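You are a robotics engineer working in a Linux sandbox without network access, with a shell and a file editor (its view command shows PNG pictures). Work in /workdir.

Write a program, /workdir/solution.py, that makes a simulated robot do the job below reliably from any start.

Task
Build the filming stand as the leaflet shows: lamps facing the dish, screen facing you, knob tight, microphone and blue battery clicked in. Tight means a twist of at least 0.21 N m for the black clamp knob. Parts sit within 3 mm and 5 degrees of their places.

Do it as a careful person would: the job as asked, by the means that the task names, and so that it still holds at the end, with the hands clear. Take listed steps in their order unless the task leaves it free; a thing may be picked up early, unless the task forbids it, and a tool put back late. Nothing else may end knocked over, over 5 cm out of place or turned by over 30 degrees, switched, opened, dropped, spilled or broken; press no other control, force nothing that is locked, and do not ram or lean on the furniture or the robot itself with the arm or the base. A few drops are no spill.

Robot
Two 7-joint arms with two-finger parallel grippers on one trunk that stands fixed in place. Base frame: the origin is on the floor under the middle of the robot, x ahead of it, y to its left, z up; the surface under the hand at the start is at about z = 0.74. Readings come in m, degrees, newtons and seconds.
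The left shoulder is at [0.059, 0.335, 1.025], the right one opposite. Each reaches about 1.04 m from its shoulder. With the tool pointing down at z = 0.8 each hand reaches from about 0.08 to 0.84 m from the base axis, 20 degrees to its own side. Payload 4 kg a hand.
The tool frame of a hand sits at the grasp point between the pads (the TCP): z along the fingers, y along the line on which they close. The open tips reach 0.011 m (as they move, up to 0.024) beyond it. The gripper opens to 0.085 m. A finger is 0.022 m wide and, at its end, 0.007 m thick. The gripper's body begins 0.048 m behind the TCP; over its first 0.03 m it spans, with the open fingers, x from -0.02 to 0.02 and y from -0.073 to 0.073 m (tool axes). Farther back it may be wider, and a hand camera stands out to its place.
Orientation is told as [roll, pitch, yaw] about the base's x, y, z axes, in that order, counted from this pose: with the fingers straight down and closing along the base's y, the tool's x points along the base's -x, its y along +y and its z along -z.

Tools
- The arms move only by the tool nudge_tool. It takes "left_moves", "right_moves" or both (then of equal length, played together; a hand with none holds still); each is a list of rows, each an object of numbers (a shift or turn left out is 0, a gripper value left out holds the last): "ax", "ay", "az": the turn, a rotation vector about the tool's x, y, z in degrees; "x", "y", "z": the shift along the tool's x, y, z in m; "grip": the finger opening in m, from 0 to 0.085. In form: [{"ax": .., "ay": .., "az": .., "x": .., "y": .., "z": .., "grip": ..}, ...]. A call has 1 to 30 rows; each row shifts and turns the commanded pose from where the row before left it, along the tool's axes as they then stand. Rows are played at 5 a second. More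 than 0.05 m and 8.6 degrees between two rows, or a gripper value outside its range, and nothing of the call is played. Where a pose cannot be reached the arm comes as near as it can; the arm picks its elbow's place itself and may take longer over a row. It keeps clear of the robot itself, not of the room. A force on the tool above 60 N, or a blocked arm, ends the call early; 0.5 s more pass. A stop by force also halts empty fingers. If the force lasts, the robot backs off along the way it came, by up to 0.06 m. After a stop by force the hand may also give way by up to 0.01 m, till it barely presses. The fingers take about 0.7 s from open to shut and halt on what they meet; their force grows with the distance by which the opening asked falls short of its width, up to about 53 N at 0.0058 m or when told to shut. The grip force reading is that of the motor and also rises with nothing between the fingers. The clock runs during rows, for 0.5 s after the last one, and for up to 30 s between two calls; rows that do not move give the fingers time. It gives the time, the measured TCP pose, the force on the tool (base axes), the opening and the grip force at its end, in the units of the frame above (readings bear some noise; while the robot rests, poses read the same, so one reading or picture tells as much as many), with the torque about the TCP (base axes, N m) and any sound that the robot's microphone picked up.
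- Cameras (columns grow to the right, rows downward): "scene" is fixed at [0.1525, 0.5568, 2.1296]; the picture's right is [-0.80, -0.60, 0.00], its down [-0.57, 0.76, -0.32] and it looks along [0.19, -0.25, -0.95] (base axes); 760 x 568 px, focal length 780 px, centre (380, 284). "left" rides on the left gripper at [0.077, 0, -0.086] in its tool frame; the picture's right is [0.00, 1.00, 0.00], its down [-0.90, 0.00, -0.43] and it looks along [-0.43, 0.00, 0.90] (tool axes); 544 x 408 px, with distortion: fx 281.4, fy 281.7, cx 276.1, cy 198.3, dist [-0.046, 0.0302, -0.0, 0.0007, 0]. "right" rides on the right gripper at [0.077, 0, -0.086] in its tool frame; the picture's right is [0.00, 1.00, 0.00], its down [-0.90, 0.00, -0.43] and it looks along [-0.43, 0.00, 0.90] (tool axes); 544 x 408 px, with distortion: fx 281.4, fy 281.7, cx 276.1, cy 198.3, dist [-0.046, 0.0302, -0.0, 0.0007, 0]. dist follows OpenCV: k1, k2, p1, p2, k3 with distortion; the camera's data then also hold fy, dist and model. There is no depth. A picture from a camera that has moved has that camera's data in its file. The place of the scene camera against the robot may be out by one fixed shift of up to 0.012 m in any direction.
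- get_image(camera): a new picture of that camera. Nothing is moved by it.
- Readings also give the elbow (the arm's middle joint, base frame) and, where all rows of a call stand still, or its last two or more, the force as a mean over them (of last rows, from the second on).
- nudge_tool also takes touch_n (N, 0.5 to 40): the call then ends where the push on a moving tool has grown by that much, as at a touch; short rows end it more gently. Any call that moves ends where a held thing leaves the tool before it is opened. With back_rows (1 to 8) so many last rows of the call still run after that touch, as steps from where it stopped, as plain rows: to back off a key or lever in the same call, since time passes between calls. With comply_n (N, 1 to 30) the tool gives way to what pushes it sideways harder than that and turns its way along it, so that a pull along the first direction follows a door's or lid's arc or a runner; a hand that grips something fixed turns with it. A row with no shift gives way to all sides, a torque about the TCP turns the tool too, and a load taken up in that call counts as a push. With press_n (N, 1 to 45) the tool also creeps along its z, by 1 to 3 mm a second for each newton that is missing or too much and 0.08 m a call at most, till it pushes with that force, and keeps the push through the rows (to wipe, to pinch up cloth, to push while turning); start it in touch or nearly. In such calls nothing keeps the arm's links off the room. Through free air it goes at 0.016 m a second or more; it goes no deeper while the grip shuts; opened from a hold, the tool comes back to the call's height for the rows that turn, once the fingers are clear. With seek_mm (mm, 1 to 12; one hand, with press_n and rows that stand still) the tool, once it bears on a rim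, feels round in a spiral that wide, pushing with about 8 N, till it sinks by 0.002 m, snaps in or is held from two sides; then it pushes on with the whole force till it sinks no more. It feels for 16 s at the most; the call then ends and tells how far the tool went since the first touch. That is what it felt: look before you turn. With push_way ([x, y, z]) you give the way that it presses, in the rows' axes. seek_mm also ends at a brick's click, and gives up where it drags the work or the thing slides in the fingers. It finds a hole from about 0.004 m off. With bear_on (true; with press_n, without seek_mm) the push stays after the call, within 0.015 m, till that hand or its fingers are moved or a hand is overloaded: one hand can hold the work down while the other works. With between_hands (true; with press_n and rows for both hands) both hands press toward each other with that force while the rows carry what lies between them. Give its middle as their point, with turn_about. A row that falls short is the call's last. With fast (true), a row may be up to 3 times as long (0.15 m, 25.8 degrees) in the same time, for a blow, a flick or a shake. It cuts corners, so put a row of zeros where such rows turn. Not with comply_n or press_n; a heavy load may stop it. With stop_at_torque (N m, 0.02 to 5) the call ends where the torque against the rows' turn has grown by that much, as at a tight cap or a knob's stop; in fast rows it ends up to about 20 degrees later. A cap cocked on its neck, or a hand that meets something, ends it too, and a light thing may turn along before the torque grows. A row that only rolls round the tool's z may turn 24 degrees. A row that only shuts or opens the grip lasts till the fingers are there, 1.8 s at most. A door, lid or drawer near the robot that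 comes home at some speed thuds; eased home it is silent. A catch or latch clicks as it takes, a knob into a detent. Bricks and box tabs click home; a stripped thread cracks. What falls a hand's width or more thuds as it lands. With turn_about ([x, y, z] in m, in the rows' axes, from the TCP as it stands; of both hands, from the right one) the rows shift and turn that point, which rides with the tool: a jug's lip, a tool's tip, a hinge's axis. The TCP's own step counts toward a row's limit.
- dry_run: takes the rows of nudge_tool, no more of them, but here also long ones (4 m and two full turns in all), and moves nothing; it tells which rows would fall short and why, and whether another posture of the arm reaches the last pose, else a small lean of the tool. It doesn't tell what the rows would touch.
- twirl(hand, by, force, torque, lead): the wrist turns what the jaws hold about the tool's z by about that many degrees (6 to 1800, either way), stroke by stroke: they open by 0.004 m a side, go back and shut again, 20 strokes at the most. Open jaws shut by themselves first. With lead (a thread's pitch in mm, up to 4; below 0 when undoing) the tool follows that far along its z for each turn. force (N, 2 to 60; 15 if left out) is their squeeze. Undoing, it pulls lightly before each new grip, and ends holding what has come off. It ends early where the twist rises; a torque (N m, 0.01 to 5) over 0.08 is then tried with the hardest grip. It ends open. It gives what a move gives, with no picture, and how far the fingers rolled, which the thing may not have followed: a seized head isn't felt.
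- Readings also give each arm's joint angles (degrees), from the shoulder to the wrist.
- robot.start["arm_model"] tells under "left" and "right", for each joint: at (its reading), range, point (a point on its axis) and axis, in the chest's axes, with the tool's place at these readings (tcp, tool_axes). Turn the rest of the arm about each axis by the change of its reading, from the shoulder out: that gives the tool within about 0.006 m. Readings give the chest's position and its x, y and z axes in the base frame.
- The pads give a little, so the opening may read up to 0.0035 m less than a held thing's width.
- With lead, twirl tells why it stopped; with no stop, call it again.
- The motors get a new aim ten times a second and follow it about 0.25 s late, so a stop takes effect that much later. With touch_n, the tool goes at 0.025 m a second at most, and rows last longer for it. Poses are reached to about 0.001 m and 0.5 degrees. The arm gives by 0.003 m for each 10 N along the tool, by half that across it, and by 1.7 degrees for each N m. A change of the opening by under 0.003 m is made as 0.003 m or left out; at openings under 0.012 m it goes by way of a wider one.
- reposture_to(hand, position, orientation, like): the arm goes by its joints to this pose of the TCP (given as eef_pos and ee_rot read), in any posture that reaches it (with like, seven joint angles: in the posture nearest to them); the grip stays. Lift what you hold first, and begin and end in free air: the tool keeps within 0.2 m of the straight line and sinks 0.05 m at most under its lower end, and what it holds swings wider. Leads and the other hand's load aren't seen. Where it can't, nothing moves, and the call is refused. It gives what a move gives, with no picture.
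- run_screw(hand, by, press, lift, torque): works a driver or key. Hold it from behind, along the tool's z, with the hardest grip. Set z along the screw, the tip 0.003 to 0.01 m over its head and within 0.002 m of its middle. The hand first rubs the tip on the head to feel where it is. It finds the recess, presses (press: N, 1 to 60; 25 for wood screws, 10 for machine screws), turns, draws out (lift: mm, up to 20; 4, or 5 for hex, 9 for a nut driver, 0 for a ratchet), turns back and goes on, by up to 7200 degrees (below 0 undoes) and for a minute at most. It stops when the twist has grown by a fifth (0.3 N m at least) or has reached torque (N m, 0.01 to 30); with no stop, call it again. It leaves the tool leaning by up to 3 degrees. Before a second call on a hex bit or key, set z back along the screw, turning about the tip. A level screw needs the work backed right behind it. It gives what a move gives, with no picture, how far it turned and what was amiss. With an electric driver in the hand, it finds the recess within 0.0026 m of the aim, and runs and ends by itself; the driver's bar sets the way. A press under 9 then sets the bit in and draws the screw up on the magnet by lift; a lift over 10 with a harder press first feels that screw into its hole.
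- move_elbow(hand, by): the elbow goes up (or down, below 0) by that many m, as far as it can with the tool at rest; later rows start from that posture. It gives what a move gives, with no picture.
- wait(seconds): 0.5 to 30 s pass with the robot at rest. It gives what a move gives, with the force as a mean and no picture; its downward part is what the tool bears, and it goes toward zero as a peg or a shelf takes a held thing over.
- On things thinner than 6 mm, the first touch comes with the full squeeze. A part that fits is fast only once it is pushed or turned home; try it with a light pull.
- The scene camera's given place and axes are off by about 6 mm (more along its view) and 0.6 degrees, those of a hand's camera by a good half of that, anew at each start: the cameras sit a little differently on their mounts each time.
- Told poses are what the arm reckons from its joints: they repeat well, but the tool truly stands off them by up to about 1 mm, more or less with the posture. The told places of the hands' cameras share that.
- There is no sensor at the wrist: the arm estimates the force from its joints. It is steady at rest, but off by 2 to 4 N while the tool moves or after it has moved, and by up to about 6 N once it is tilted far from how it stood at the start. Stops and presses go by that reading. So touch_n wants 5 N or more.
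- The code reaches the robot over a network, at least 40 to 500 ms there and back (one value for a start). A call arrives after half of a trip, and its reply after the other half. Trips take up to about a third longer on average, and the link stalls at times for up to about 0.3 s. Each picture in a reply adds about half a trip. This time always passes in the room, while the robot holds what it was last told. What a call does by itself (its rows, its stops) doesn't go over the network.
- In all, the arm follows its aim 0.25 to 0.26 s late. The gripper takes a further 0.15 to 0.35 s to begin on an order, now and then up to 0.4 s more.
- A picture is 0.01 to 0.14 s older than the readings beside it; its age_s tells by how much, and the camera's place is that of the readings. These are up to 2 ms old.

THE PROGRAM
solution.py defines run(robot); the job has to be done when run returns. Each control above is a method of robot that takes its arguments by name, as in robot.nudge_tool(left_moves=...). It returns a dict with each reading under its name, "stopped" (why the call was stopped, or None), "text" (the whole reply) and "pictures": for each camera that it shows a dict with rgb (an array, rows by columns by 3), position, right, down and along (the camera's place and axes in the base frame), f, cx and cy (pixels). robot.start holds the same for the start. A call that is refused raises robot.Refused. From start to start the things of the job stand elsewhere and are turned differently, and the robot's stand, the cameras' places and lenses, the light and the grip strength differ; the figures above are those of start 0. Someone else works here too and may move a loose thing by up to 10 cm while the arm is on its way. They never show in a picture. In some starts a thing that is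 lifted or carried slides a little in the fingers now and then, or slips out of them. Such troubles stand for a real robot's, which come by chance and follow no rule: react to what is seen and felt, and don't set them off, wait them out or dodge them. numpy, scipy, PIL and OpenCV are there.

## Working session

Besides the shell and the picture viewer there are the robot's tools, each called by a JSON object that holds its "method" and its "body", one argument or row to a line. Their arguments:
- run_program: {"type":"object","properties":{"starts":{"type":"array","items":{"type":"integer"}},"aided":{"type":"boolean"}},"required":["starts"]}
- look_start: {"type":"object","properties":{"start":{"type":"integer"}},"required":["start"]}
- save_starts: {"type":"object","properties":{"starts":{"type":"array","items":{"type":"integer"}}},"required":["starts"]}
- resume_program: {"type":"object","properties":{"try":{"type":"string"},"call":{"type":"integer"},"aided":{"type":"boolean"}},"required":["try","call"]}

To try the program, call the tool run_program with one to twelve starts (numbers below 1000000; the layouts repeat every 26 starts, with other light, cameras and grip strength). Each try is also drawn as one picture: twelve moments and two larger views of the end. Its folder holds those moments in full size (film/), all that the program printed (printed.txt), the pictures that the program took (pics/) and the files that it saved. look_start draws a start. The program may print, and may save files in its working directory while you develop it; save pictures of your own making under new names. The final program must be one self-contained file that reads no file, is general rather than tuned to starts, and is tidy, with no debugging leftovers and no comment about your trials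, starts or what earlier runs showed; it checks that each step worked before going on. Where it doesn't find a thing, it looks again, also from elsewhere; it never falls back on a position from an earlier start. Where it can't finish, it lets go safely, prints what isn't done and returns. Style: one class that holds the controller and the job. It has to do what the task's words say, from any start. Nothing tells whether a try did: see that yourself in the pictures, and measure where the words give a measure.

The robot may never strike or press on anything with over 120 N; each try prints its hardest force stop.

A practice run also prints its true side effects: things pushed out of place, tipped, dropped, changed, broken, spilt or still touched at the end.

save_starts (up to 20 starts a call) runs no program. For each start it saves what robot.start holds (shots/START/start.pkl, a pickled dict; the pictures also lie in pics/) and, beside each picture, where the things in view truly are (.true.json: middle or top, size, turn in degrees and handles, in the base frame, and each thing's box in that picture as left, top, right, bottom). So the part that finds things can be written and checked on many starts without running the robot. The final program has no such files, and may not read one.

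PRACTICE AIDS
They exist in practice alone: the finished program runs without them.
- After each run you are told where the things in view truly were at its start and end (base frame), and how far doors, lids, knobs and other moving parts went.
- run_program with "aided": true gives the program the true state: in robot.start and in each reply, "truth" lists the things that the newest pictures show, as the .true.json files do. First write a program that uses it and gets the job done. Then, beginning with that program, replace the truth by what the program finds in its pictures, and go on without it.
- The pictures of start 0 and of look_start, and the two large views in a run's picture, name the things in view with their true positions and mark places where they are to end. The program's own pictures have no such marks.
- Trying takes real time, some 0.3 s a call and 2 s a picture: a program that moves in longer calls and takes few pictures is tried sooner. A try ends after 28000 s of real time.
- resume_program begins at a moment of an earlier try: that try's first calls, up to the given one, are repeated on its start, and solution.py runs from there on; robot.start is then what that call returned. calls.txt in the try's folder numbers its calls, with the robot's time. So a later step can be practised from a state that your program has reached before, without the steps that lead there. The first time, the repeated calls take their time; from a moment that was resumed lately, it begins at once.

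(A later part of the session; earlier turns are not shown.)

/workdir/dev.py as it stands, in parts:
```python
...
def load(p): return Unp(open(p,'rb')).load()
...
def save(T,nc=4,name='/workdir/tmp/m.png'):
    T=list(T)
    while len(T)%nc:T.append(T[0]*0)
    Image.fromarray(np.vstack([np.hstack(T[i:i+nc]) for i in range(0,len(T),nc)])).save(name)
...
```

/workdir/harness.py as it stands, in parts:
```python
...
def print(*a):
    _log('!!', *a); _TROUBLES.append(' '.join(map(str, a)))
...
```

```bash
cd /workdir && cat src/b_parts.py && cat src/c_vision.py && cat dev.py
```

```text
# ---------------------------------------------------------------------------------------------
# The kit.  Each shape stands on its origin as it does in the finished stand, its front toward -y.
# ---------------------------------------------------------------------------------------------

def board(paint, width, depth, top, sockets, lathes=()):
    """A plate with sockets given as (x, y, inner width, inner depth, wall, height)."""
    walls = [block(w + 2 * wall, d + 2 * wall, top, height, x, y) for x, y, w, d, wall, height in sockets]
    holes = [block(w, d, top, height + 1, x, y) for x, y, w, d, _, height in sockets]
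    return make_shape(paint, [block(width, depth, 0, top)] + walls, holes, lathes, step=4, floor=top)


def brick(paint, width, depth, height):
    return make_shape(paint, [block(width, depth, 0, height)], step=2 if height < 50 else 3,
                      folds=4 if width == depth else 2, reversible=True)


def easel(width, height):
    """A printed sheet of any colours, with the room that its stand takes up behind it."""
    shape = make_shape('white', [block(width, 4, 0, height)], step=5)
    shape.tones = np.ones_like(shape.tones)
    shape.solids = shape.hull = box_set([as_box(block(width + 4, 100, -2, height, 0, 47.9))])
    return shape


ROUND = 24  # so many folds stand for a round shape
SHAPES = {
    'base': board('slate', 244, 200, 13.8, [
        (0, 70, 20.5, 20.5, 4.85, 65), (0, 26, 111.2, 5, 3.8, 29), (-78, 72, 61.2, 9.9, 3.8, 35),
        (78, 72, 57.1, 20.9, 3.8, 35), (-100, -30, 15, 15, 4.75, 40), (100, -30, 15, 15, 4.75, 40)],
        [lathe([(26, 15), (26, 19), (22.45, 19), (22.45, 15)], y=-30)]),
    'grey tray': board('grey', 317.7, 317.7, 10, [
        (-105, 115, 22, 22, 4.8, 35), (-20, 115, 16.2, 16.2, 4.8, 30), (40, 115, 16.2, 16.2, 4.8, 30),
        (115, 115, 58, 22.2, 4.8, 22), (-75, 35, 112, 6, 4.8, 21), (80, 35, 62.2, 11.4, 4.8, 25)]),
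    'beige tray': board('beige', 317.7, 317.7, 10, [
        (-100, 110, 50, 6, 4.8, 25), (-10, 110, 50, 6, 4.8, 25), (90, 110, 8, 8, 4.8, 25), (-100, 30, 32, 14, 4.8, 20),
        (-10, 30, 32, 14, 4.8, 20), (90, 30, 26, 12, 4.8, 20), (90, -40, 27, 27, 4.8, 20)]),
    'leaflet': easel(421, 297),
    'card': brick('white', 110, 4, 80),
    'dish': make_shape('green', step=3, folds=ROUND, lathes=[lathe(
        [(0, 0), (21, 0), (28, 5), (31, 12), (33, 26), (30, 26), (28, 13), (20, 5), (0, 4)],
        cores=[(22, 0, 5), (30, 5, 12), (33, 12, 26)])]),
    'monitor': make_shape('navy', [block(60, 9, 0, 115)], step=3, patches=[
        patch((0, -4.5, 68.6), (18, 0, 0), (0, 0, 18), 'lime', True),
        patch((0, -4.5, 20), (5.3, 0, 0), (0, 0, 5.3), 'red', True)]),
    'power bank': brick('white', 56, 20, 85),
    'stalk': brick('steel', 14, 14, 90),
    'head': make_shape(
        'graphite', [block(56, 36, 0, 50)], step=2,
        pockets=[block(49.1, 5.1, 4.5, 51, 0, -12.65), block(41, 8, 7, 51, 0, -15), block(31.1, 13, 28, 51, 0, 5),
                 block(15, 15, -1, 20, 0, 3)],
        patches=[patch((0, -10.1, 28), (22, 0, 0), (0, 0, 20), 'cream')]),
    'diffuser': brick('white', 48, 4, 62),
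    'yellow battery': brick('yellow', 30, 12, 40),
    'column': make_shape('steel', [block(20, 20, 0, 170)], step=3, folds=4, lathes=[lathe(
        [(4, 170), (4, 186), (0, 186)], cores=[(4, 170, 186)])]),
    'boom': make_shape(
        'red', [block(34, 77, 0, 32, 0, 54.5), block(21.7, 58.7, 16.5, 31.3, 0, -13.35),
                block(66, 49.6, 0, 31, 0, -67.5)],
        pockets=[block(57.7, 41.8, 16, 33, 0, -67.5), block(29.4, 29.4, -1, 33, 0, -67.5),
                 block(9.8, 9.8, -1, 33, 0, 32.5), block(20.6, 20.6, -1, 24, 0, 32.5),
                 block(6.9, 6.9, 16, 33, 0, 80.3)]),
    'knob': make_shape('charcoal', step=2, folds=ROUND, lathes=[lathe(
        [(0, 0), (9, 0), (9, 6), (15.3, 6), (15.3, 20), (4.25, 20), (4.25, 17)], cores=[(9, 0, 6), (15.3, 6, 20)])]),
    'microphone': make_shape('black', step=2, folds=ROUND, lathes=[lathe(
        [(0, 0), (1.8, 0), (3, 2.8), (3, 14), (8.9, 14), (8.9, 40), (9, 56), (6.9, 59), (0, 60)],
        ['steel'] * 3 + ['black'] * 2 + ['steel'] * 3, cores=[(3, 0, 14), (9, 14, 59)])]),
    'camera': make_shape(
        'black', [block(56, 40, 12, 47)], step=2, folds=2, pockets=[block(24.8, 11, 28, 48)],
        lathes=[lathe([(0, 0), (12, 0), (12, 12)], cores=[(12, 0, 12)])],
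        patches=[patch((s * 20, s * 12, 47.3), (3.4, 0, 0), (0, 3.4, 0), 'red', True) for s in (-1, 1)]),
    'windshield': make_shape('orange', step=2, folds=ROUND, lathes=[lathe(
        [(9.5, 12), (9.5, 0), (16, 0), (16, 24.5), (15, 28.6), (12.2, 32.3), (8, 35), (3.3, 36.3), (0, 36.5)],
        cores=[(16, 0, 26), (12.5, 26, 32), (7, 32, 35.5)])]),
    'blue battery': brick('blue', 24, 10, 34),
}
SHAPES['base'].handles = some(SHAPES['base'].handles, [1, 5, 6])  # it is moved by its square sockets


# ---------------------------------------------------------------------------------------------
# Pictures, and fitting the models to their edges.
# ---------------------------------------------------------------------------------------------

CELL = 4
FINGER_TINT = np.array([1.04, 1, 0.95])


def camera_pose(picture):
    axes = np.stack([picture['right'], picture['down'], picture['along']], 1)
    return pose(Rotation.from_matrix(axes).as_matrix(), picture['position'])


def oriented_distances(image):
    """For each of eight edge directions, every pixel's distance to such an edge, in eighths of a pixel."""
    smooth = np.log(cv2.GaussianBlur(image, (0, 0), 0.7) + 45)
    dx, dy = cv2.Sobel(smooth, -1, 1, 0), cv2.Sobel(smooth, -1, 0, 1)
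    channel = np.argmax(dx * dx + dy * dy, -1)[..., None]
    dx, dy = [np.take_along_axis(d, channel, -1)[..., 0] for d in (dx, dy)]
    edges = cv2.Canny((dx * 1000).astype(np.int16), (dy * 1000).astype(np.int16), 90, 170, L2gradient=True) > 0
    direction = np.arctan2(dx, -dy) * 8 / np.pi
    near = [edges & (np.abs((direction - k + 4) % 8 - 4) < 1) for k in range(8)]
    distances = np.stack([cv2.distanceTransform((~mask).astype(np.uint8), cv2.DIST_L2, 5) for mask in near])
    return np.minimum(8 * distances, 255).astype(np.uint8)


def balanced_colours(image, blind_depths):
    """The picture less its camera's colour cast, which shows on the dark fingers of the hand."""
    fingers = cv2.erode((blind_depths < 0.16).astype(np.uint8), np.ones((3, 3), np.uint8))
    pixels = image[(fingers.repeat(CELL, 0).repeat(CELL, 1) > 0) & (image.max(-1) < 90)] + 0.5
    gains = FINGER_TINT / np.median(pixels / pixels[:, 1:2], 0) if len(pixels) > 500 else np.ones(3)
    return np.minimum(image * gains, 255 * gains.min()).astype(np.float32)


def colour_tones(image):
    """Every pixel's hue, saturation and value as one index, with the table's wood brought to a set brightness."""
    hue, _, value = cv2.split(cv2.cvtColor(image, cv2.COLOR_RGB2HSV))
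    saturation = (value - image.min(-1)) / (value + 15)
    wood = value[(hue > 20) & (hue < 34) & (saturation > 0.31) & (saturation < 0.46)]
    gain = np.clip(150 / np.median(wood), 0.75, 1.25) if len(wood) > 3000 else 1
    levels = [(hue * 64 / 360).astype(int) % 64, (saturation * 32).astype(int),
              np.minimum(value * gain / 8, 31).astype(int)]
    return np.ravel_multi_index(levels, (64, 32, 32)).astype(np.uint16)


def cell_rays(view):
    """For each cell of a few pixels, the point at unit depth that it looks at."""
    pixels = (np.indices(view.size[::-1] // CELL)[::-1].transpose(1, 2, 0) + 0.5) * CELL
    matrix = np.array([[view.focal[0], 0, view.centre[0]], [0, view.focal[1], view.centre[1]], [0, 0, 1]])
    flat = cv2.undistortPoints(pixels.reshape(-1, 1, 2), matrix, view.dist).reshape(pixels.shape)
    return apply(view.camera, np.dstack([flat, np.ones(flat.shape[:2])]))


def blind_depths(view):
    """For each cell, the depth at which a hand blocks the sight."""
    rays = cell_rays(view)
    shares = box_entries(view.blinds, view.camera[:3, 3], rays.reshape(-1, 3), -1 * MM)
    return shares.reshape(rays.shape[:2]).astype(np.float32)


def make_view(picture, hand, tool, blinds, correction=np.eye(4)):
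    """A picture with its camera; `told` is the camera's place as the robot gives it, blinds are the hands."""
    image = cv2.GaussianBlur(np.ascontiguousarray(picture['rgb']).astype(np.float32), (0, 0), 0.6)
    told = camera_pose(picture)
    view = Record(image=image, told=told, camera=told @ correction, hand=hand, tool=tool, blinds=blinds,
                  focal=np.array([picture['f'], picture.get('fy', picture['f'])]),
                  centre=np.array([picture['cx'], picture['cy']]) - 0.5,
                  dist=np.array(picture.get('dist', [0] * 5), float), size=np.array(image.shape[1::-1]),
                  distances=oriented_distances(image))
    view.blind_depths = blind_depths(view)
    view.tones = colour_tones(balanced_colours(image, view.blind_depths))
    return view


def project(view, points):
    """Pixels of points, and their depths."""
    local = (points - view.camera[:3, 3]) @ view.camera[:3, :3]
    depth = local[..., 2]
    x, y = np.moveaxis(np.clip(local[..., :2] / np.maximum(depth, 1e-3)[..., None], -2, 2), -1, 0)
    k1, k2, p1, p2, k3 = view.dist
    r2 = x * x + y * y
    gain = 1 + r2 * (k1 + r2 * (k2 + r2 * k3))
    bent = np.stack([x * gain + 2 * p1 * x * y + p2 * (r2 + 2 * x * x),
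                     y * gain + 2 * p2 * x * y + p1 * (r2 + 2 * y * y)], -1)
    return bent * view.focal + view.centre, depth


def in_picture(view, pixels, depth, border=3):
    return (depth > 0.02) & ((pixels > border) & (pixels < view.size - 1 - border)).all(-1)


def sampled(image, pixels):
    """Values of an image at an (n, m, 2) array of pixels."""
    pixels = pixels.astype(np.float32)
    return cv2.remap(image, pixels[..., 0], pixels[..., 1], cv2.INTER_LINEAR, borderMode=cv2.BORDER_REPLICATE)


def facing_weights(shape, eye):
    """How well each edge sample should show from an eye (or eyes) given in the shape's frame."""
    sight = unit(eye[..., None, :] - shape.points)
    a, b = np.sum(sight * shape.normals[0], -1), np.sum(sight * shape.normals[1], -1)
    high, low = np.maximum(a, b), np.minimum(a, b)
    ridge = np.where(high > 0.03, np.where(np.abs(low) < 0.1, 0.5, 1.0), 0)
    return np.choose(shape.kinds, [ridge, 0.3 * (low > 0.15), 1.0 * (high * low < 0), 1.0 * (low > 0.15)])


def hidden(view, points, others):
    """Whether the hand or other things, given as (shape, pose), hide each point."""
    eye = view.camera[:3, 3]
    out = boxes_hide(view.blinds, eye, points, 0)
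    if len(points):
        middle = points.mean(0)
        way, spread = middle - eye, np.linalg.norm(points - middle, axis=1).max()
        for shape, t in others:
            offset = apply(t, shape.middle) - eye
            nearest = np.clip(offset @ way / (way @ way), 0, 1) * way
            if np.linalg.norm(offset - nearest) < shape.radius + spread:
                out |= shape_hides(shape, t, eye, points)
    return out


def visible_edges(view, shape, t, others=()):
    """Indices and weights of the edge samples that a view shows."""
    eye = view.camera[:3, 3]
    weights = facing_weights(shape, apply(inverse(t), eye))
    index = np.nonzero(weights)[0]
    points = apply(t, shape.points[index])
    keep = in_picture(view, *project(view, points))
    index, points = index[keep], points[keep]
    index = index[~hidden(view, points, [(shape, t), *others])]
    return index, weights[index]


def edge_frames(view, points, tangents):
    """Pixels of edge points, the edge's direction and normal there, and pixels per metre along it."""
    pixels = project(view, points)[0]
    step = project(view, points + tangents * 1e-4)[0] - pixels
    along = unit(step)
    return pixels, along, along[..., ::-1] * (-1, 1), np.linalg.norm(step, axis=-1) / 1e-4


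def edge_offsets(view, pixels, along, normal, reach, rising):
    """Distance along the normal to the likeliest edge in the picture, and how distinct that is (0 to 1)."""
    steps = np.arange(-np.ceil(reach) - 1.5, np.ceil(reach) + 1.6, 0.5)
    line = pixels[:, None] + steps[:, None] * normal[:, None]
    profile = sum(sampled(view.image, line + side * along[:, None]) for side in (-1.2, 0, 1.2)) / 3
    change = profile[:, 2:] - profile[:, :-2]
    slope = np.linalg.norm(change, axis=-1) * np.where(change.sum(-1) * rising[:, None] < 0, 0.1, 1)
    level = profile[:, 1:-1].mean(-1)
    before, here, after = slope[:, :-2], slope[:, 1:-1], slope[:, 2:]
    contrast = (here / (0.05 * level[:, 1:-1] + 3.5)) ** 2
    strength = np.where((here >= before) & (here > after), contrast / (1 + contrast), 0)
    places = steps[2:-2] + 0.25 * (before - after) / np.minimum(before - 2 * here + after, -1e-6)
    best = np.argmax(strength * (1 + 0.1 * np.log1p(contrast)) / (1 + (places / reach * 1.5) ** 2), axis=1)
    rows = np.arange(len(best))
    return np.where(strength[rows, best] > 0, places[rows, best], reach), strength[rows, best]


def direction_bins(along):
    return np.round(np.arctan2(along[..., 1], along[..., 0]) * 8 / np.pi).astype(int) % 8


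def closeness(spread):
    """A table that turns stored edge distances into scores."""
    return np.exp(-0.5 * (np.arange(256) / 8 / spread) ** 2).astype(np.float32)


def picture_shift(view, shape, t, seen, reach):
    """The shift in the picture that lays the seen edge samples best on its edges."""
    index, weights = [a[::len(a) // 300 + 1] for a in seen]
    pixels, along, _, scale = edge_frames(view, apply(t, shape.points[index]), shape.tangents[index] @ t[:3, :3].T)
    shifts = np.array(list(itertools.product(range(-reach, reach + 1), repeat=2)))
    x, y = np.clip(pixels.round().astype(int) + shifts[:, None], 0, view.size - 1).transpose(2, 0, 1)
    scores = closeness(1.2)[view.distances[direction_bins(along), y, x]] @ (weights * scale * shape.lengths[index])
    return shifts[np.argmax(scores * (1 - 0.05 * np.sum(shifts ** 2, 1) / reach ** 2))]


def edge_terms(view, shape, t, seen, reach, shift=(0, 0)):
    """For the seen edge samples: world points, gradient of their offset, offset, distinctness and length."""
    index, weights = seen
    points = apply(t, shape.points[index])
    pixels, along, normal, scale = edge_frames(view, points, shape.tangents[index] @ t[:3, :3].T)
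    gradient = np.sum((project(view, points + np.eye(3)[:, None] * 1e-5)[0] - pixels) * normal, -1).T / 1e-5
    rising = np.sum(gradient * (shape.lit[index] @ t[:3, :3].T), 1)
    offsets, strength = edge_offsets(view, pixels + shift, along, normal, reach, rising)
    lengths = weights * scale * shape.lengths[index]
    trust = np.minimum(lengths / 4, 1) * strength / (1 + (offsets / (0.3 * reach)) ** 2) ** 2
    return Record(points=points, gradient=gradient, offsets=offsets + normal @ shift, strength=strength,
                  lengths=lengths, weights=trust)


def motion_rows(terms, about):
    return np.hstack([np.cross(terms.points - about, terms.gradient), terms.gradient])


def spreads(tilt, yaw, across, height, axes=np.eye(3)):
    """The weight matrix of a belief about a pose, from its spreads in degrees and millimetres."""
    frame = np.kron(np.eye(2), axes)
    sizes = np.r_[np.radians([tilt, tilt, yaw]), np.array([across, across, height]) * MM]
    return frame @ np.diag(sizes ** -2) @ frame.T


STANDING = spreads(0.02, 10, 20, 0.02)
FREE = spreads(10, 10, 10, 10)
VIEW_ERROR = spreads(0.03, 0.03, 0.35, 0.35)


def view_equations(rows, camera_rows, terms):
    """Normal equations of one view, allowing for the small error in its camera's place."""
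    weighted = np.hstack([rows, camera_rows]).T * np.concatenate([e.weights for e in terms])
    matrix, vector = weighted @ np.hstack([rows, camera_rows]), weighted @ np.concatenate([e.offsets for e in terms])
    gain = matrix[:-6, -6:] @ np.linalg.inv(matrix[-6:, -6:] + VIEW_ERROR)
    return matrix[:-6, :-6] - gain @ matrix[-6:, :-6], vector[:-6] - gain @ vector[-6:]


def fitted(shape, t, views, others=(), belief=FREE, slide=0, reaches=(4, 3, 3, 2, 2), about=None):
    """The pose near t that lays the shape's edges on those in the views; it may first slide by some pixels."""
    about, moved = apply(t, shape.middle) if about is None else about, np.zeros(6)
    for k, reach in enumerate(reaches):
        if k % 3 == 0:
            seen = [visible_edges(view, shape, t, others) for view in views]
        matrix, vector = belief.copy(), -belief @ moved
        for view, edges in zip(views, seen):
            if len(edges[0]) > 5:
                shift = picture_shift(view, shape, t, edges, slide) if slide and not k else (0, 0)
                terms = edge_terms(view, shape, t, edges, reach, shift)
                more = view_equations(motion_rows(terms, about), motion_rows(terms, view.camera[:3, 3]), [terms])
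                matrix, vector = matrix + more[0], vector + more[1]
        change = np.linalg.solve(matrix, vector)
        t, about, moved = twisted(t, change, about), about + change[3:], moved + change
    return t


def calibrate(views, things, mounts, others=(), slides=(12, 6, 3, 0, 0, 0, 0)):
    """Adjusts the corrections of the cameras' mounts together with the poses of things that stand on the table."""
    beliefs = [STANDING] * len(things) + [spreads(0.7, 0.7, 5, 5)] * len(mounts)
    size, hands = 6 * len(beliefs), list(mounts)
    for slide in slides:
        matrix, vector = np.zeros((size, size)), np.zeros(size)
        for k, belief in enumerate(beliefs):
            matrix[6 * k:6 * k + 6, 6 * k:6 * k + 6] = belief
        for k, hand in enumerate(hands, len(things)):
            vector[6 * k:6 * k + 6] = -beliefs[k] @ np.r_[rotation_vector(mounts[hand][:3, :3]), mounts[hand][:3, 3]]
        for view in views:
            view.camera = view.told @ mounts[view.hand]
            rows, camera_rows, terms, slot = [], [], [], 6 * (len(things) + hands.index(view.hand))
            for k, thing in enumerate(things):
                seen = visible_edges(view, thing.shape, thing.pose, others)
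                if len(seen[0]) > 80:
                    shift = picture_shift(view, thing.shape, thing.pose, seen, slide) if slide else (0, 0)
                    terms.append(edge_terms(view, thing.shape, thing.pose, seen, 3 if slide else 2, shift))
                    axes = np.kron(np.eye(2), view.camera[:3, :3])
                    camera_rows.append(-motion_rows(terms[-1], view.camera[:3, 3]) @ axes)
                    rows.append(np.zeros((len(seen[0]), size)))
                    rows[-1][:, 6 * k:6 * k + 6] = motion_rows(terms[-1], thing.pose[:3, 3])
                    rows[-1][:, slot:slot + 6] = camera_rows[-1]
            if terms:
                more = view_equations(np.vstack(rows), np.vstack(camera_rows), terms)
                matrix, vector = matrix + more[0], vector + more[1]
        changes = np.linalg.solve(matrix, vector).reshape(-1, 6)
        for thing, change in zip(things, changes):
            thing.pose = twisted(thing.pose, change, thing.pose[:3, 3])
        for hand, change in zip(hands, changes[len(things):]):
            mounts[hand] = mounts[hand] @ twisted(np.eye(4), change, np.zeros(3))
    for view in views:
        view.camera = view.told @ mounts[view.hand]


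def edge_match(shape, t, views, others=()):
    """The length in pixels of the shape's edges that the views should show, and of those that they do show."""
    due = found = 0
    for view in views:
        seen = visible_edges(view, shape, t, others)
        if len(seen[0]):
            terms = edge_terms(view, shape, t, seen, 2)
            due += terms.lengths.sum()
            found += terms.lengths @ (terms.strength * np.exp(-0.5 * (terms.offsets / 0.8) ** 2))
    return due, found
import pickle,sys,time,glob,json,os
for f in sorted(glob.glob(os.environ.get('SRC','/workdir/src')+'/*.py')): exec(compile(open(f).read(),f,'exec'))
from PIL import Image
np.set_printoptions(precision=2,suppress=True,linewidth=150)
def show(t): return 'None' if t is None else f"{np.round(t[:3,3]*1000,1)} {np.round(Rotation.from_matrix(t[:3,:3]).as_euler('xyz',degrees=True),1)}"
def diff(a,b):
    d=inverse(a)@b; return f"{np.round(d[:3,3]*1000,1)}{np.round(np.degrees(rotation_vector(d[:3,:3])),1)}"
def brief(x): return 'None' if x is None else f"{show(x.pose)} due={x.due:.0f} e={x.edges:.2f} c={x.colours:.2f} ev={x.evidence:.0f} lead={getattr(x,'lead',9):.2f}"
class Unp(pickle.Unpickler):
    def persistent_load(self,k): return SHAPES[k]
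def load(p): return Unp(open(p,'rb')).load()
def rundir(run): return run if '/' in run else '/workdir/runs/'+run
def state(run,name='base'):
    st=Record(**load(f'{rundir(run)}/ck_{name}.pkl')[1]);fresh=vars(StandBuilder.add_part(Record(parts=[]),'card',None))
    for p in st.parts: vars(p).update({k:v for k,v in fresh.items() if not hasattr(p,k)})
    return st
def view(run,call,corr=None):
    e=pickle.load(open(glob.glob(f'{rundir(run)}/ov/v{call}*.pkl')[0],'rb'));v=make_view(e['picture'],e['hand'],e['tool'],e['blinds'],corr[e['hand']] if corr else e['correction']);v.call=call;v.truth=e['truth'];return v
def views(run,lo=0,hi=9999,corr=None): return [view(run,os.path.basename(f)[1:-4],corr) for f in sorted(glob.glob(f'{rundir(run)}/ov/v*.pkl')) if lo<=int(os.path.basename(f)[1:5])<=hi]
def case(run,key):
    c=Record(**load(glob.glob(f'{rundir(run)}/ov/{key}*.pkl')[0]));c.views=[view(run,k) for k in c.views];return c
def draw(img,view,shape,t,others=(),col=(0,255,0),z=1,off=(0,0)):
    idx,w=visible_edges(view,shape,t,others)
    P=apply(t,shape.points[idx]);T=shape.tangents[idx]@t[:3,:3].T*shape.lengths[idx][:,None]*0.22
    a=(project(view,P-T)[0]-off+0.5)*z-0.5;b=(project(view,P+T)[0]-off+0.5)*z-0.5
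    for p,q in zip(a,b): cv2.line(img,tuple((p*16).astype(int)),tuple((q*16).astype(int)),col,1,cv2.LINE_AA,4)
def tile(view,items,size=380,zoom=1.0,full=False,bare=False,gamma=1):
    if full:
        img=view.image.clip(0,255).astype(np.uint8).copy();z=1;off=np.zeros(2)
    else:
        sh,t=items[0];px=project(view,apply(t,sh.corners))[0].clip(0,view.size);c=(px.min(0)+px.max(0))/2;r=min(max((px.max(0)-px.min(0)).max()/2*1.15/zoom,20),272);z=size/(2*r);off=c-r
        M=np.array([[z,0,(-off[0]+0.5)*z-0.5],[0,z,(-off[1]+0.5)*z-0.5]])
        img=cv2.warpAffine(view.image,M,(size,size),flags=cv2.INTER_CUBIC).clip(0,255).astype(np.uint8)
    if gamma!=1: img=(255*(img/255)**gamma).astype(np.uint8)
    for k,(sh,t) in enumerate([] if bare else items): draw(img,view,sh,t,items[:k]+items[k+1:],z=z,off=off,col=(0,255,0) if k==0 or full else (0,200,255))
    return np.ascontiguousarray(img[::-1,::-1])
def save(T,nc=4,name='/workdir/tmp/m.png'):
    T=list(T)
    while len(T)%nc:T.append(T[0]*0)
    Image.fromarray(np.vstack([np.hstack(T[i:i+nc]) for i in range(0,len(T),nc)])).save(name)
def items(st,*without): return [(t.shape,t.pose) for t in [*st.furniture.values(),*st.parts] if t.pose is not None and t.kind not in without]
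NAMES={'camera stand base':'base','small tasting dish':'dish','white reflector card':'card','blue monitor':'monitor','white power bank':'power bank','square column':'column','red boom':'boom','small black camera':'camera','orange windshield':'windshield','lamp stalk':'stalk','grey lamp head':'head','yellow lamp battery':'yellow battery','lamp diffuser':'diffuser'}
def truths(s):
    seen={}
    for f in glob.glob(f'/workdir/shots/{s%26}/pics/*.true.json'):
        for t in json.load(open(f))['things']:
            if t['name'] in NAMES: seen[(NAMES[t['name']],tuple(t['centre']))]=dict(t,kind=NAMES[t['name']])
    return list(seen.values())
```

```bash
cd /workdir && sed -n 530,790p src/e_job.py
```

```text
    def joints_after(self, hand, joints, part, grasp, tools, obstacles, loaded=False):
        """An arm's joints after coming down on each tool pose in turn, with the part from the first on; or None."""
        arm, carrying = self.arms[hand], loaded_hand(part.shape, grasp)
        now, aside = forward(arm, joints[None])[0][0], self.resting_boxes(OTHER[hand])
        for tool in tools:
            about = obstacles if loaded else joined([obstacles, placed(part.shape.hull, tool @ inverse(grasp.pose))])
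            body = carrying if loaded else hand_boxes(OPEN)
            above, after = cleared(body, tool, about), cleared(carrying, tool, obstacles)
            down = straight_way(above, tool, 0.01)
            if box_gaps(hand_boxes(min(grasp.width + PLAY, OPEN)), down, obstacles).min() < 0.5 * MM:
                return None
            route = plan_route(arm, joints, now, above, body, joined([about, aside]))
            track = route and followed(arm, route.joints, np.concatenate([down[::3], straight_way(tool, after, 0.03)]))
            if track is None:
                return None
            joints, now, loaded = track[-1], after, True
        return joints

    def can_go(self, hand, *task):
        """Whether an arm can do that from where it is, or else from its resting posture."""
        return any(self.joints_after(hand, joints, *task) is not None
                   for joints in (self.joints(hand), self.rest_joints(hand)))

    def can_pass(self, giver, part, first, second, poses, obstacles):
        """Whether the giver can take a part from the first pose to the second, and the other hand on to the third."""
        start, meeting, goal = poses
        taker, arm, giving, taking = OTHER[giver], self.arms[giver], meeting @ first.pose, meeting @ second.pose
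        joints = self.joints_after(giver, self.rest_joints(giver), part, first, [start @ first.pose, giving], obstacles)
        track = None if joints is None else followed(arm, joints, giving[None])
        if track is None:
            return False
        about = joined([obstacles, arm_boxes(arm, track[0], giving, first.width), placed(part.shape.hull, meeting)])
        route = self.route_from_rest(taker, taking @ STEP_BACK, hand_boxes(OPEN), about, 0.023)
        track = route and followed(self.arms[taker], route.joints, taking[None])
        if track is None:
            return False
        return self.joints_after(taker, track[0], part, second, [goal @ second.pose], obstacles, True) is not None

    def plan_transfer(self, part, goals, extra, usable=None, without=()):
        """How to get a part to one of the goal poses: with one hand, or by passing it to the other; or None."""
        grasps, (ground, others) = grasps_of(part.kind), self.scenery(part, *without)
        obstacles, starts = joined([ground, others]), part.pose[None]
        if part.shape.folds == ROUND:
            level = np.cross(EZ, part.pose[:3, 2]) + 1e-6 * EY
            axes = np.stack([np.cross(level, part.pose[:3, 2]), level, part.pose[:3, 2]], 1)
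            starts = nearest_alike(part.shape, part.pose, pose(axes)) @ part.shape.symmetries
        picks = grasp_options(self.arms, part.shape, grasps, starts, ground, others, 70, 45)
        if not any(np.isfinite(costs).any() for costs in picks.costs.values()):
            return None
        places = grasp_options(self.arms, part.shape, grasps, goals, ground, others, 62, 28)
        for hand in HANDS:
            turns = angle_of(inverse(self.tools[hand]) @ picks.tools)
            picks.costs[hand] += grasps.cost[:, None] + 0.4 * (turns / 180) ** 2
            picks.costs[hand] += sum(0.7 + 3 * are_alike(picks.tools, tool, 25) for tool in self.tried[hand])
            places.costs[hand] += extra + (0 if usable is None else np.where(usable, 0, np.inf)[:, None])
        passing = None
        for _ in range(40):
            totals = {hand: picks.costs[hand].min(1) + places.costs[hand].min(1) for hand in HANDS}
            hand = min(HANDS, key=lambda h: totals[h].min())
            g = np.argmin(totals[hand])
            if totals[hand][g] > 7 and passing is None:
                passing = self.plan_passing(part, grasps, starts, goals, picks, places, obstacles) or False
            if not np.isfinite(totals[hand][g]) or (passing and passing.cost < totals[hand][g]):
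                break
            s, grasp = np.argmin(picks.costs[hand][g]), chosen(grasps, g)
            p = np.argmin(places.costs[hand][g] + 0.6 * (angle_of(inverse(starts[s]) @ goals) / 180) ** 2)
            if self.can_go(hand, part, grasp, [picks.tools[g, s], places.tools[g, p]], obstacles):
                return Record(cost=totals[hand][g], hand=hand, grasp=grasp, start=starts[s], goal=goals[p], second=None)
            failed, k = (places, p) if self.can_go(hand, part, grasp, [picks.tools[g, s]], obstacles) else (picks, s)
            failed.costs[hand][are_alike(failed.tools, failed.tools[g, k])] = np.inf
        return passing or None

    def plan_passing(self, part, grasps, starts, goals, picks, places, obstacles):
        """A plan in which one hand lifts the part and the other takes it over in the air, or None."""
        pairs = []
        for giver in HANDS:
            costs = picks.costs[giver].min(1), places.costs[OTHER[giver]].min(1) + grasps.cost
            best = itertools.islice(grasp_pairs(grasps, *costs, opposed, 0.004), 10)
            pairs += [(cost, giver, a, b) for cost, a, b in best]
        for cost, giver, a, b in sorted(pairs)[:10]:
            taker, first, second = OTHER[giver], chosen(grasps, a), chosen(grasps, b)
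            s, p = np.argmin(picks.costs[giver][a]), np.argmin(places.costs[taker][b])
            meetings = meeting_poses(self.arms, {giver: first, taker: second}, part.shape, obstacles, self.edge)
            for meeting in meetings[:4]:
                if self.can_pass(giver, part, first, second, (starts[s], meeting, goals[p]), obstacles):
                    return Record(cost=cost + 4, hand=giver, grasp=first, start=starts[s], goal=goals[p],
                                  second=second, meeting=meeting)
        return None

    def spare_places(self, part, most=30):
        """Poses in which the part would lie flat on a free patch of a tray, and what each costs."""
        grid = grid_between((-0.12, -0.12, 0), (0.12, 0.12, 0), (0.03, 0.03, 1)).reshape(-1, 3)
        spots = np.vstack([apply(self.furniture[name].pose, grid + SHAPES[name].floor * EZ) for name in TRAYS])
        r = turn(EZ, np.arange(0, 360, 30)) @ levelled(part.shape, part.pose)
        lying = pose(r, -((part.shape.corners - part.shape.middle) @ r[0, 2]).min() * EZ - r @ part.shape.middle)
        goals = shifted(lying, spots[:, None]).reshape(-1, 4, 4)
        gaps = box_gaps(part.shape.hull, goals, self.scenery(part)[1], 0.05)
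        middles = np.repeat(spots, len(r), 0)
        rim = np.tile(np.repeat(np.abs(grid).max(1), len(r)), 2) + 0.8 * part.shape.radius - 0.13
        costs = (((0.05 - gaps) / 0.02) ** 2 + (np.maximum(rim, 0) / 0.02) ** 2
                 + 3 * np.linalg.norm(middles - part.pose[:3, 3], axis=1)
                 + 8 * np.maximum(self.edge + EDGE_ROOM - middles[:, 0], 0)
                 + (np.maximum(0.24 - np.abs(middles[:, 1] - self.built['base'].pose[1, 3]), 0) / 0.03) ** 2)
        best = cheapest(np.where(gaps > 0.01, costs, np.inf), most)
        return goals[best], costs[best]

    # ----- Taking, passing and putting down -------------------------------------------------------

    def shut_on(self, hand, kind, grasp):
        self.grip(hand, grasp.shut)
        if not self.spans(hand, grasp) or self.opening(hand) > grasp.width + 0.005:
            self.grip(hand, min(grasp.width + 0.016, OPEN))
            raise RuntimeError(f'the {hand} hand did not get hold of the {kind}')

    def close_on(self, hand, part, grasp):
        """Shuts the fingers on a part and notes how it is held."""
        self.shut_on(hand, part.kind, grasp)
        short = (inverse(part.pose @ grasp.pose) @ self.tools[hand])[:3, 3] * (1, 0, 1)
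        part.grasp = Record(**{**vars(grasp), 'pose': grasp.pose @ pose(position=short)})
        part.doubtful, self.held[hand] = False, part

    def reach_round(self, hand, part, grasp):
        """Looks at a part from above and comes down round it."""
        if self.opening(hand) < OPEN - 0.005:
            self.grip(hand, OPEN)
        above = cleared(hand_boxes(OPEN), part.pose @ grasp.pose, joined(self.scenery()))
        self.travel(hand, above)
        view, part.doubtful = self.look(hand), True
        belief, freedom = FLAT if lean_of(part.shape, part.pose) < 0.5 else LEANING
        found = refitted(part.shape, part.pose, [view], self.known(part), belief, [0.003], freedom)
        if found.edges < 0.33 or found.colours < 0.25 or found.moved > 0.008:
            raise RuntimeError(f'the {part.kind} is not as it was')
        part.pose = found.pose
        tool = part.pose @ grasp.pose
        opening = best_opening(grasp.width, tool, *self.scenery(part))
        self.shift_to(hand, shifted(tool, (above[2, 3] - tool[2, 3]) * EZ), opening=opening)
        if self.feel_to(hand, tool) > 0.004:
            raise RuntimeError(f'the {hand} hand met something on its way down to the {part.kind}')

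    def fit_across(self, part, view):
        """A held part's pose as one view shows it, at about the distance at which it is thought to be."""
        freedom = np.diag([0.3, 0.3, 0.3, 1, 1, 1]) @ across_sight([view], apply(part.pose, part.shape.middle))
        return refitted(part.shape, part.pose, [view], self.known(part), spreads(1, 1, 0.8, 0.8), [0.002], freedom)

    def pass_over(self, giver, plan):
        """Holds the part out, and lets the other hand take it."""
        part, taker = self.held[giver], OTHER[giver]
        self.travel(giver, plan.meeting @ part.grasp.pose)
        if self.opening(taker) < OPEN - 0.005:
            self.grip(taker, OPEN)
        self.travel(taker, part.pose @ plan.second.pose @ STEP_BACK)
        own, view = self.look(giver), self.look(taker)
        if not self.see_held(giver, [own]) or self.fit_across(part, view).edges < 0.45:
            self.see_held(giver, [own, view])
        found = self.fit_across(part, view)
        if found.edges > 0.3:
            part.grasp.pose = inverse(found.pose) @ self.tools[giver]
            part.pose = found.pose
        tool = part.pose @ plan.second.pose
        self.shift_to(taker, tool @ STEP_BACK, opening=min(plan.second.width + 0.014, OPEN))
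        width = part.grasp.width
        try:
            if self.feel_to(taker, tool) > 0.004:
                raise RuntimeError(f'the {taker} hand could not reach round the {part.kind}')
            self.check_hold(giver)
            self.close_on(taker, part, plan.second)
        except RuntimeError:
            self.shift_to(taker, tool @ STEP_BACK, 0.012)
            raise
        del self.held[giver]
        self.grip(giver, min(width + 0.014, OPEN))
        self.shift_to(giver, self.tools[giver] @ STEP_BACK, 0.012)
        self.check_hold(taker)
        self.rest(giver)

    def take(self, part, plan):
        """Grips a part as planned, and returns the hand."""
        part.pose = plan.start
        self.tried[plan.hand].append(plan.start @ plan.grasp.pose)
        self.rest(OTHER[plan.hand])
        self.reach_round(plan.hand, part, plan.grasp)
        self.close_on(plan.hand, part, plan.grasp)
        return plan.hand

    def lift(self, hand):
        """Lifts what the hand has gripped, unless a first pull shows it to be far heavier than any part."""
        part, start = self.held[hand], self.tools[hand]
        self.play(hand, rows_along(start, straight_way(start, shifted(start, 0.008 * EZ), 0.004)) + [{}])
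        if self.readings[f'{hand}_wrist_force'][2] < -HEAVIEST:
            self.shift_to(hand, start, 0.004)
            self.let_go(hand)
            part.doubtful = True
            raise RuntimeError(f'the {part.kind} is held fast, or something else is in the {hand} hand')
        self.rise(hand, 0.022)

    def draw_in(self, hand):
        """Takes a held part away from the table's edge, so that it is not carried along there."""
        short = self.edge + EDGE_ROOM - apply(self.held[hand].pose, self.held[hand].shape.middle)[0]
        if short > 0.03:
            goal = cleared(self.body(hand), shifted(self.tools[hand], short * EX), self.obstacles(hand), 0)
            route = self.route(hand, [goal], (0.014,))
            if route and strain(self.arms[hand], goal) < 3:
                self.follow(hand, route)

    def fetch(self, part, plan):
        """Carries out a plan as far as holding the part in the hand that is to place it, and returns that hand."""
        self.lift(self.take(part, plan))
        self.draw_in(plan.hand)
        if plan.second is None:
            return plan.hand
        self.pass_over(plan.hand, plan)
        return OTHER[plan.hand]

    def put_down(self, hand, goal):
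        part = self.held[hand]
        self.travel(hand, cleared(self.body(hand), goal @ part.grasp.pose, joined(self.scenery(part)), 0.06))
        self.feel_to(hand, shifted(goal @ part.grasp.pose, -0.025 * EZ), 6)
        self.let_go(hand)
        part.doubtful = True
        self.rise(hand, 0.05)

    def set_aside(self, part, plan=None):
        """Takes a part that is in the way, or lies badly, to a free patch of a tray."""
        plan = plan or self.plan_transfer(part, *self.spare_places(part))
        if plan is None:
            raise RuntimeError(f'the {part.kind} is in the way and cannot be moved')
        self.put_down(self.fetch(part, plan), plan.goal)
        self.find_again(part)
        part.pose = nearest_alike(part.shape, part.pose, plan.goal)

    def free_hand(self, hand):
        """After a trouble: puts down what the hand holds, or else opens it, and takes it clear."""
        part = self.held.get(hand)
        if part:
            self.rise(hand, 0.01)
            goals, extra = self.spare_places(part)
            grasp = Record(**{name: np.array([value]) for name, value in vars(part.grasp).items()})
            options = grasp_options({hand: self.arms[hand]}, part.shape, grasp, goals, *self.scenery(part), 85, 45)
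            costs, obstacles = options.costs[hand][0] + extra, joined(self.scenery(part))
            for k in cheapest(costs, 12):
                if self.can_go(hand, part, part.grasp, [options.tools[0, k]], obstacles, True):
                    return self.put_down(hand, goals[k])
            shift = apply(goals[0], part.shape.middle) - apply(part.pose, part.shape.middle)
            return self.put_down(hand, shifted(part.pose, shift))
        if box_gaps(self.body(hand), self.tools[hand], joined(self.scenery()))[0] < 0.015:
            self.rise(hand)

    def clear_hands(self):
        """Frees the hands and takes them to their sides, as far as each will."""
        for hand in self.freest_first():
            try:
                self.free_hand(hand)
                self.rest(hand)
            except RuntimeError as trouble:
                print(trouble)

    # ----- The leaflet's steps --------------------------------------------------------------------

    def base_amiss(self):
        """By how many degrees the base has to turn to face the robot."""
        return wrapped(FACING_YAW - heading(self.built['base'].pose[:3, 0]))
```

```bash
cd /workdir && ls runs/046_start179/pics | sed -n 1,8p; cat runs/046_start179/pics/$(ls runs/046_start179/pics | grep json | sed -n 200p); echo; python - <<'E'
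import re
L=open('runs/046_start179/calls.txt').read().split('\n')
k=0
prev=0
for l in L:
    p=l.split()
    if len(p)<4: continue
    try: t=float(p[1])
    except: print(l); continue
    if 'get_image' in l: k+=1
    if 690<t<900: print(l,'#',k if 'get_image' in l else '', end=' | ')
E
```

```text
000_left.json
000_left.png
000_right.json
000_right.png
000_scene.json
000_scene.png
002_left.json
002_left.png
{"position": [0.4854, 0.3768, 1.0874], "right": [0.5, 0.866, 0.0006], "down": [0.8115, -0.4687, 0.3487], "along": [0.3023, -0.174, -0.9372], "f": 281.4, "cx": 276.1, "cy": 198.3, "fy": 281.7, "dist": [-0.046, 0.0302, -0.0, 0.0007, 0], "model": "radial", "age_s": 0.104}
382 694.9 s nudge_tool #  | 383 695.0 s get_image # 93 | 384 697.1 s nudge_tool #  | 385 699.3 s nudge_tool #  | 386 700.8 s nudge_tool #  | 387 702.2 s nudge_tool #  | 388 703.3 s nudge_tool #  | 389 704.7 s nudge_tool #  | 390 710.1 s nudge_tool #  | 391 713.0 s move_elbow #  | 392 718.4 s nudge_tool #  | 393 718.4 s get_image # 94 | 394 718.6 s get_image # 95 | 395 720.6 s nudge_tool #  | 396 724.4 s nudge_tool #  | 397 725.7 s nudge_tool #  | 398 727.1 s nudge_tool #  | 399 728.8 s nudge_tool #  | 400 731.8 s nudge_tool #  | 401 738.4 s nudge_tool #  | 402 740.0 s nudge_tool #  | 403 740.0 s get_image # 96 | 404 741.3 s nudge_tool #  | 405 743.4 s nudge_tool #  | 406 743.5 s get_image # 97 | 407 745.5 s nudge_tool #  | 408 749.1 s nudge_tool #  | 409 749.2 s get_image # 98 | 410 752.8 s nudge_tool #  | 411 754.3 s nudge_tool #  | 412 756.4 s nudge_tool #  | 413 757.8 s nudge_tool #  | 414 758.9 s nudge_tool #  | 415 760.5 s nudge_tool #  | 416 760.5 s get_image # 99 | 417 764.5 s nudge_tool #  | 418 764.6 s get_image # 100 | 419 766.5 s nudge_tool #  | 420 768.7 s nudge_tool #  | 421 770.2 s nudge_tool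 #  | 422 771.6 s nudge_tool #  | 423 773.1 s nudge_tool #  | 424 774.7 s nudge_tool #  | 425 776.0 s nudge_tool #  | 426 779.2 s nudge_tool #  | 427 781.2 s nudge_tool #  | 428 783.2 s nudge_tool #  | 429 784.9 s move_elbow #  | 430 784.9 s get_image # 101 | 431 786.8 s nudge_tool #  | 432 786.8 s get_image # 102 | 433 788.4 s nudge_tool #  | 434 788.5 s get_image # 103 | 435 791.7 s nudge_tool #  | 436 793.2 s move_elbow #  | 437 793.3 s get_image # 104 | 438 818.9 s nudge_tool #  | 439 819.0 s get_image # 105 | 440 824.8 s nudge_tool #  | 441 827.9 s move_elbow #  | 442 828.0 s get_image # 106 | 443 833.3 s nudge_tool #  | 444 833.3 s get_image # 107 | 445 836.6 s nudge_tool #  | 446 839.5 s move_elbow #  | 447 839.6 s get_image # 108 | 448 841.5 s nudge_tool #  | 449 841.5 s get_image # 109 | 450 844.0 s nudge_tool #  | 451 844.1 s get_image # 110 | 452 846.0 s nudge_tool #  | 453 846.0 s get_image # 111 | 454 848.1 s nudge_tool #  | 455 848.2 s get_image # 112 | 456 850.8 s nudge_tool #  | 457 850.8 s get_image # 113 | 458 852.9 s nudge_tool #  | 459 853.0 s get_image # 114 | 460 855.4 s nudge_tool #  | 461 856.6 s move_elbow #  | 462 856.6 s get_image # 115 | 463 859.3 s nudge_tool #  | 464 859.4 s get_image # 116 | 465 861.4 s nudge_tool #  | 466 863.0 s move_elbow #  | 467 863.0 s get_image # 117 | 468 865.2 s nudge_tool #  | 469 865.2 s get_image # 118 | 470 869.9 s nudge_tool #  | 471 872.0 s move_elbow #  | 472 874.1 s nudge_tool #  | 473 874.2 s get_image # 119 | 474 876.1 s nudge_tool #  | 475 876.2 s get_image # 120 | 476 878.9 s nudge_tool #  | 477 878.9 s get_image # 121 | 478 880.9 s nudge_tool #  | 479 880.9 s get_image # 122 | 480 883.1 s nudge_tool #  | 481 883.1 s get_image # 123 | 482 885.5 s nudge_tool #  | 483 885.5 s get_image # 124 | 484 887.7 s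 nudge_tool #  | 485 889.4 s move_elbow #  | 486 889.4 s get_image # 125 | 487 891.6 s nudge_tool #  | 488 891.6 s get_image # 126 | 489 894.2 s nudge_tool #  | 490 894.2 s get_image # 127 | 491 896.2 s nudge_tool #  | 492 898.0 s move_elbow #  | 493 898.0 s get_image # 128 | 
```

```bash
cd /workdir && ls runs/046_start179/pics | grep png | awk -F_ '$1>=410 && $1<=460' | tr '\n' ' '; ls runs/046_start179/pics | grep png | sed -n 95,125p | tr '\n' ' '; ls runs/045_start205 | head -50
```

```text
412_right.png 415_right.png 418_left.png 425_right.png 427_right.png 438_right.png 439_left.png 448_left.png 451_left.png 454_right.png 1140_left.png 1142_left.png 1144_left.png 1146_left.png 1148_left.png 1150_left.png 1152_left.png 1154_left.png 1159_right.png 1161_right.png 1163_right.png 1165_right.png 1167_right.png 1169_right.png 1172_right.png 1174_right.png 1176_right.png 1178_right.png 1180_right.png 1184_left.png 1187_left.png 1189_left.png 1192_left.png 1194_left.png 1196_left.png 1198_left.png 1200_left.png 1202_left.png 1204_left.png 1206_left.png 1208_left.png calls.txt
ck_base.pkl
ck_blue_battery.pkl
ck_boom.pkl
ck_camera.pkl
ck_column.pkl
ck_dish.pkl
ck_end.pkl
ck_knob.pkl
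ck_left_diffuser.pkl
ck_left_lamp.pkl
ck_left_lamp_battery.pkl
ck_left_stalk.pkl
ck_microphone.pkl
ck_monitor.pkl
ck_power_bank.pkl
ck_reflector_card.pkl
ck_right_diffuser.pkl
ck_right_lamp.pkl
ck_right_lamp_battery.pkl
ck_right_stalk.pkl
ck_windshield.pkl
film
film.png
log.txt
ov
pics
printed.txt
solution.py
```

```bash
cd /workdir && python - <<'E'
import glob,os,json
F=sorted(glob.glob('runs/046_start179/pics/*.json'),key=lambda f:int(os.path.basename(f).split('_')[0]))
L=[l for l in open('runs/046_start179/calls.txt').read().split('\n') if 'get_image' in l]
print(len(F),len(L))
for k in range(96,125):
    f=F[k+3];d=json.load(open(f));print(L[k],os.path.basename(f),d['position'],d['along'])
E
```

```text
498 495
406 743.5 s get_image 451_left.json [0.5591, -0.1795, 1.0345] [0.0084, 0.1983, -0.9801]
409 749.2 s get_image 454_right.json [0.3619, -0.0754, 0.9647] [0.954, -0.2525, -0.1619]
416 760.5 s get_image 462_left.json [0.559, -0.1766, 1.0461] [0.0009, 0.1713, -0.9852]
418 764.6 s get_image 464_left.json [0.7944, 0.3859, 1.0464] [-0.1808, 0.0136, -0.9834]
430 784.9 s get_image 476_left.json [0.6804, 0.3748, 1.1148] [-0.0896, -0.2272, -0.9697]
432 786.8 s get_image 478_left.json [0.5603, 0.2789, 1.117] [0.3804, 0.1273, -0.916]
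434 788.5 s get_image 480_left.json [0.5599, 0.2067, 1.1161] [0.3842, 0.3558, -0.8519]
437 793.3 s get_image 483_left.json [0.6728, 0.0832, 1.0974] [-0.133, 0.667, -0.7331]
439 819.0 s get_image 486_left.json [0.4688, 0.4424, 0.9722] [-0.2707, -0.2927, -0.9171]
442 828.0 s get_image 489_left.json [0.3182, 0.3617, 0.9888] [0.524, -0.0141, -0.8516]
444 833.3 s get_image 491_left.json [0.3786, 0.1563, 0.9607] [0.1922, 0.7449, -0.6389]
447 839.6 s get_image 494_left.json [0.5252, 0.1475, 1.0872] [0.2532, 0.2486, -0.9349]
449 841.5 s get_image 496_left.json [0.6527, 0.391, 1.0794] [0.3347, 0.2135, -0.9178]
451 844.1 s get_image 498_left.json [0.5792, -0.0626, 1.0385] [0.0928, 0.3367, -0.937]
453 846.0 s get_image 500_left.json [0.7275, 0.1075, 1.0793] [-0.1201, 0.3803, -0.917]
455 848.2 s get_image 502_left.json [0.5769, 0.3563, 1.0865] [-0.2412, 0.2445, -0.9392]
457 850.8 s get_image 504_left.json [0.6202, -0.0445, 1.0362] [-0.3057, 0.1796, -0.9351]
459 853.0 s get_image 506_left.json [0.5662, 0.2288, 1.0866] [-0.2446, -0.2504, -0.9368]
462 856.6 s get_image 509_left.json [0.7893, 0.4001, 1.0868] [-0.3057, -0.1743, -0.9361]
464 859.4 s get_image 511_left.json [0.604, 0.0057, 1.0369] [-0.171, -0.3055, -0.9367]
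467 863.0 s get_image 515_left.json [0.642, 0.1734, 1.0794] [0.3343, -0.2108, -0.9187]
469 865.2 s get_image 517_left.json [0.5407, 0.4375, 1.0865] [0.1779, -0.3036, -0.936]
473 874.2 s get_image 521_right.json [0.5348, -0.1851, 1.0864] [0.2451, -0.2488, -0.937]
475 876.2 s get_image 523_right.json [0.6623, -0.4299, 1.0796] [0.3398, -0.2081, -0.9171]
477 878.9 s get_image 525_right.json [0.5781, 0.0087, 1.0362] [0.0932, -0.3397, -0.9359]
479 880.9 s get_image 527_right.json [0.7343, -0.1453, 1.0797] [-0.1182, -0.3808, -0.9171]
481 883.1 s get_image 529_right.json [0.5852, -0.393, 1.0869] [-0.2449, -0.2548, -0.9355]
483 885.5 s get_image 531_right.json [0.6203, -0.0096, 1.039] [-0.3049, -0.172, -0.9368]
486 889.4 s get_image 534_right.json [0.5762, -0.2646, 1.0866] [-0.2486, 0.2477, -0.9364]
```

```bash
cd /workdir && python - <<'E'
from PIL import Image
import numpy as np
N=[464,476,478,480,483,496]
T=[np.array(Image.open(f'runs/046_start179/pics/{n}_left.png').convert('RGB'))[::-1,::-1] for n in N]
Image.fromarray(np.vstack([np.hstack(T[:3]),np.hstack(T[3:])])).save('tmp/m.png')
E
```

```text
(no output)
```

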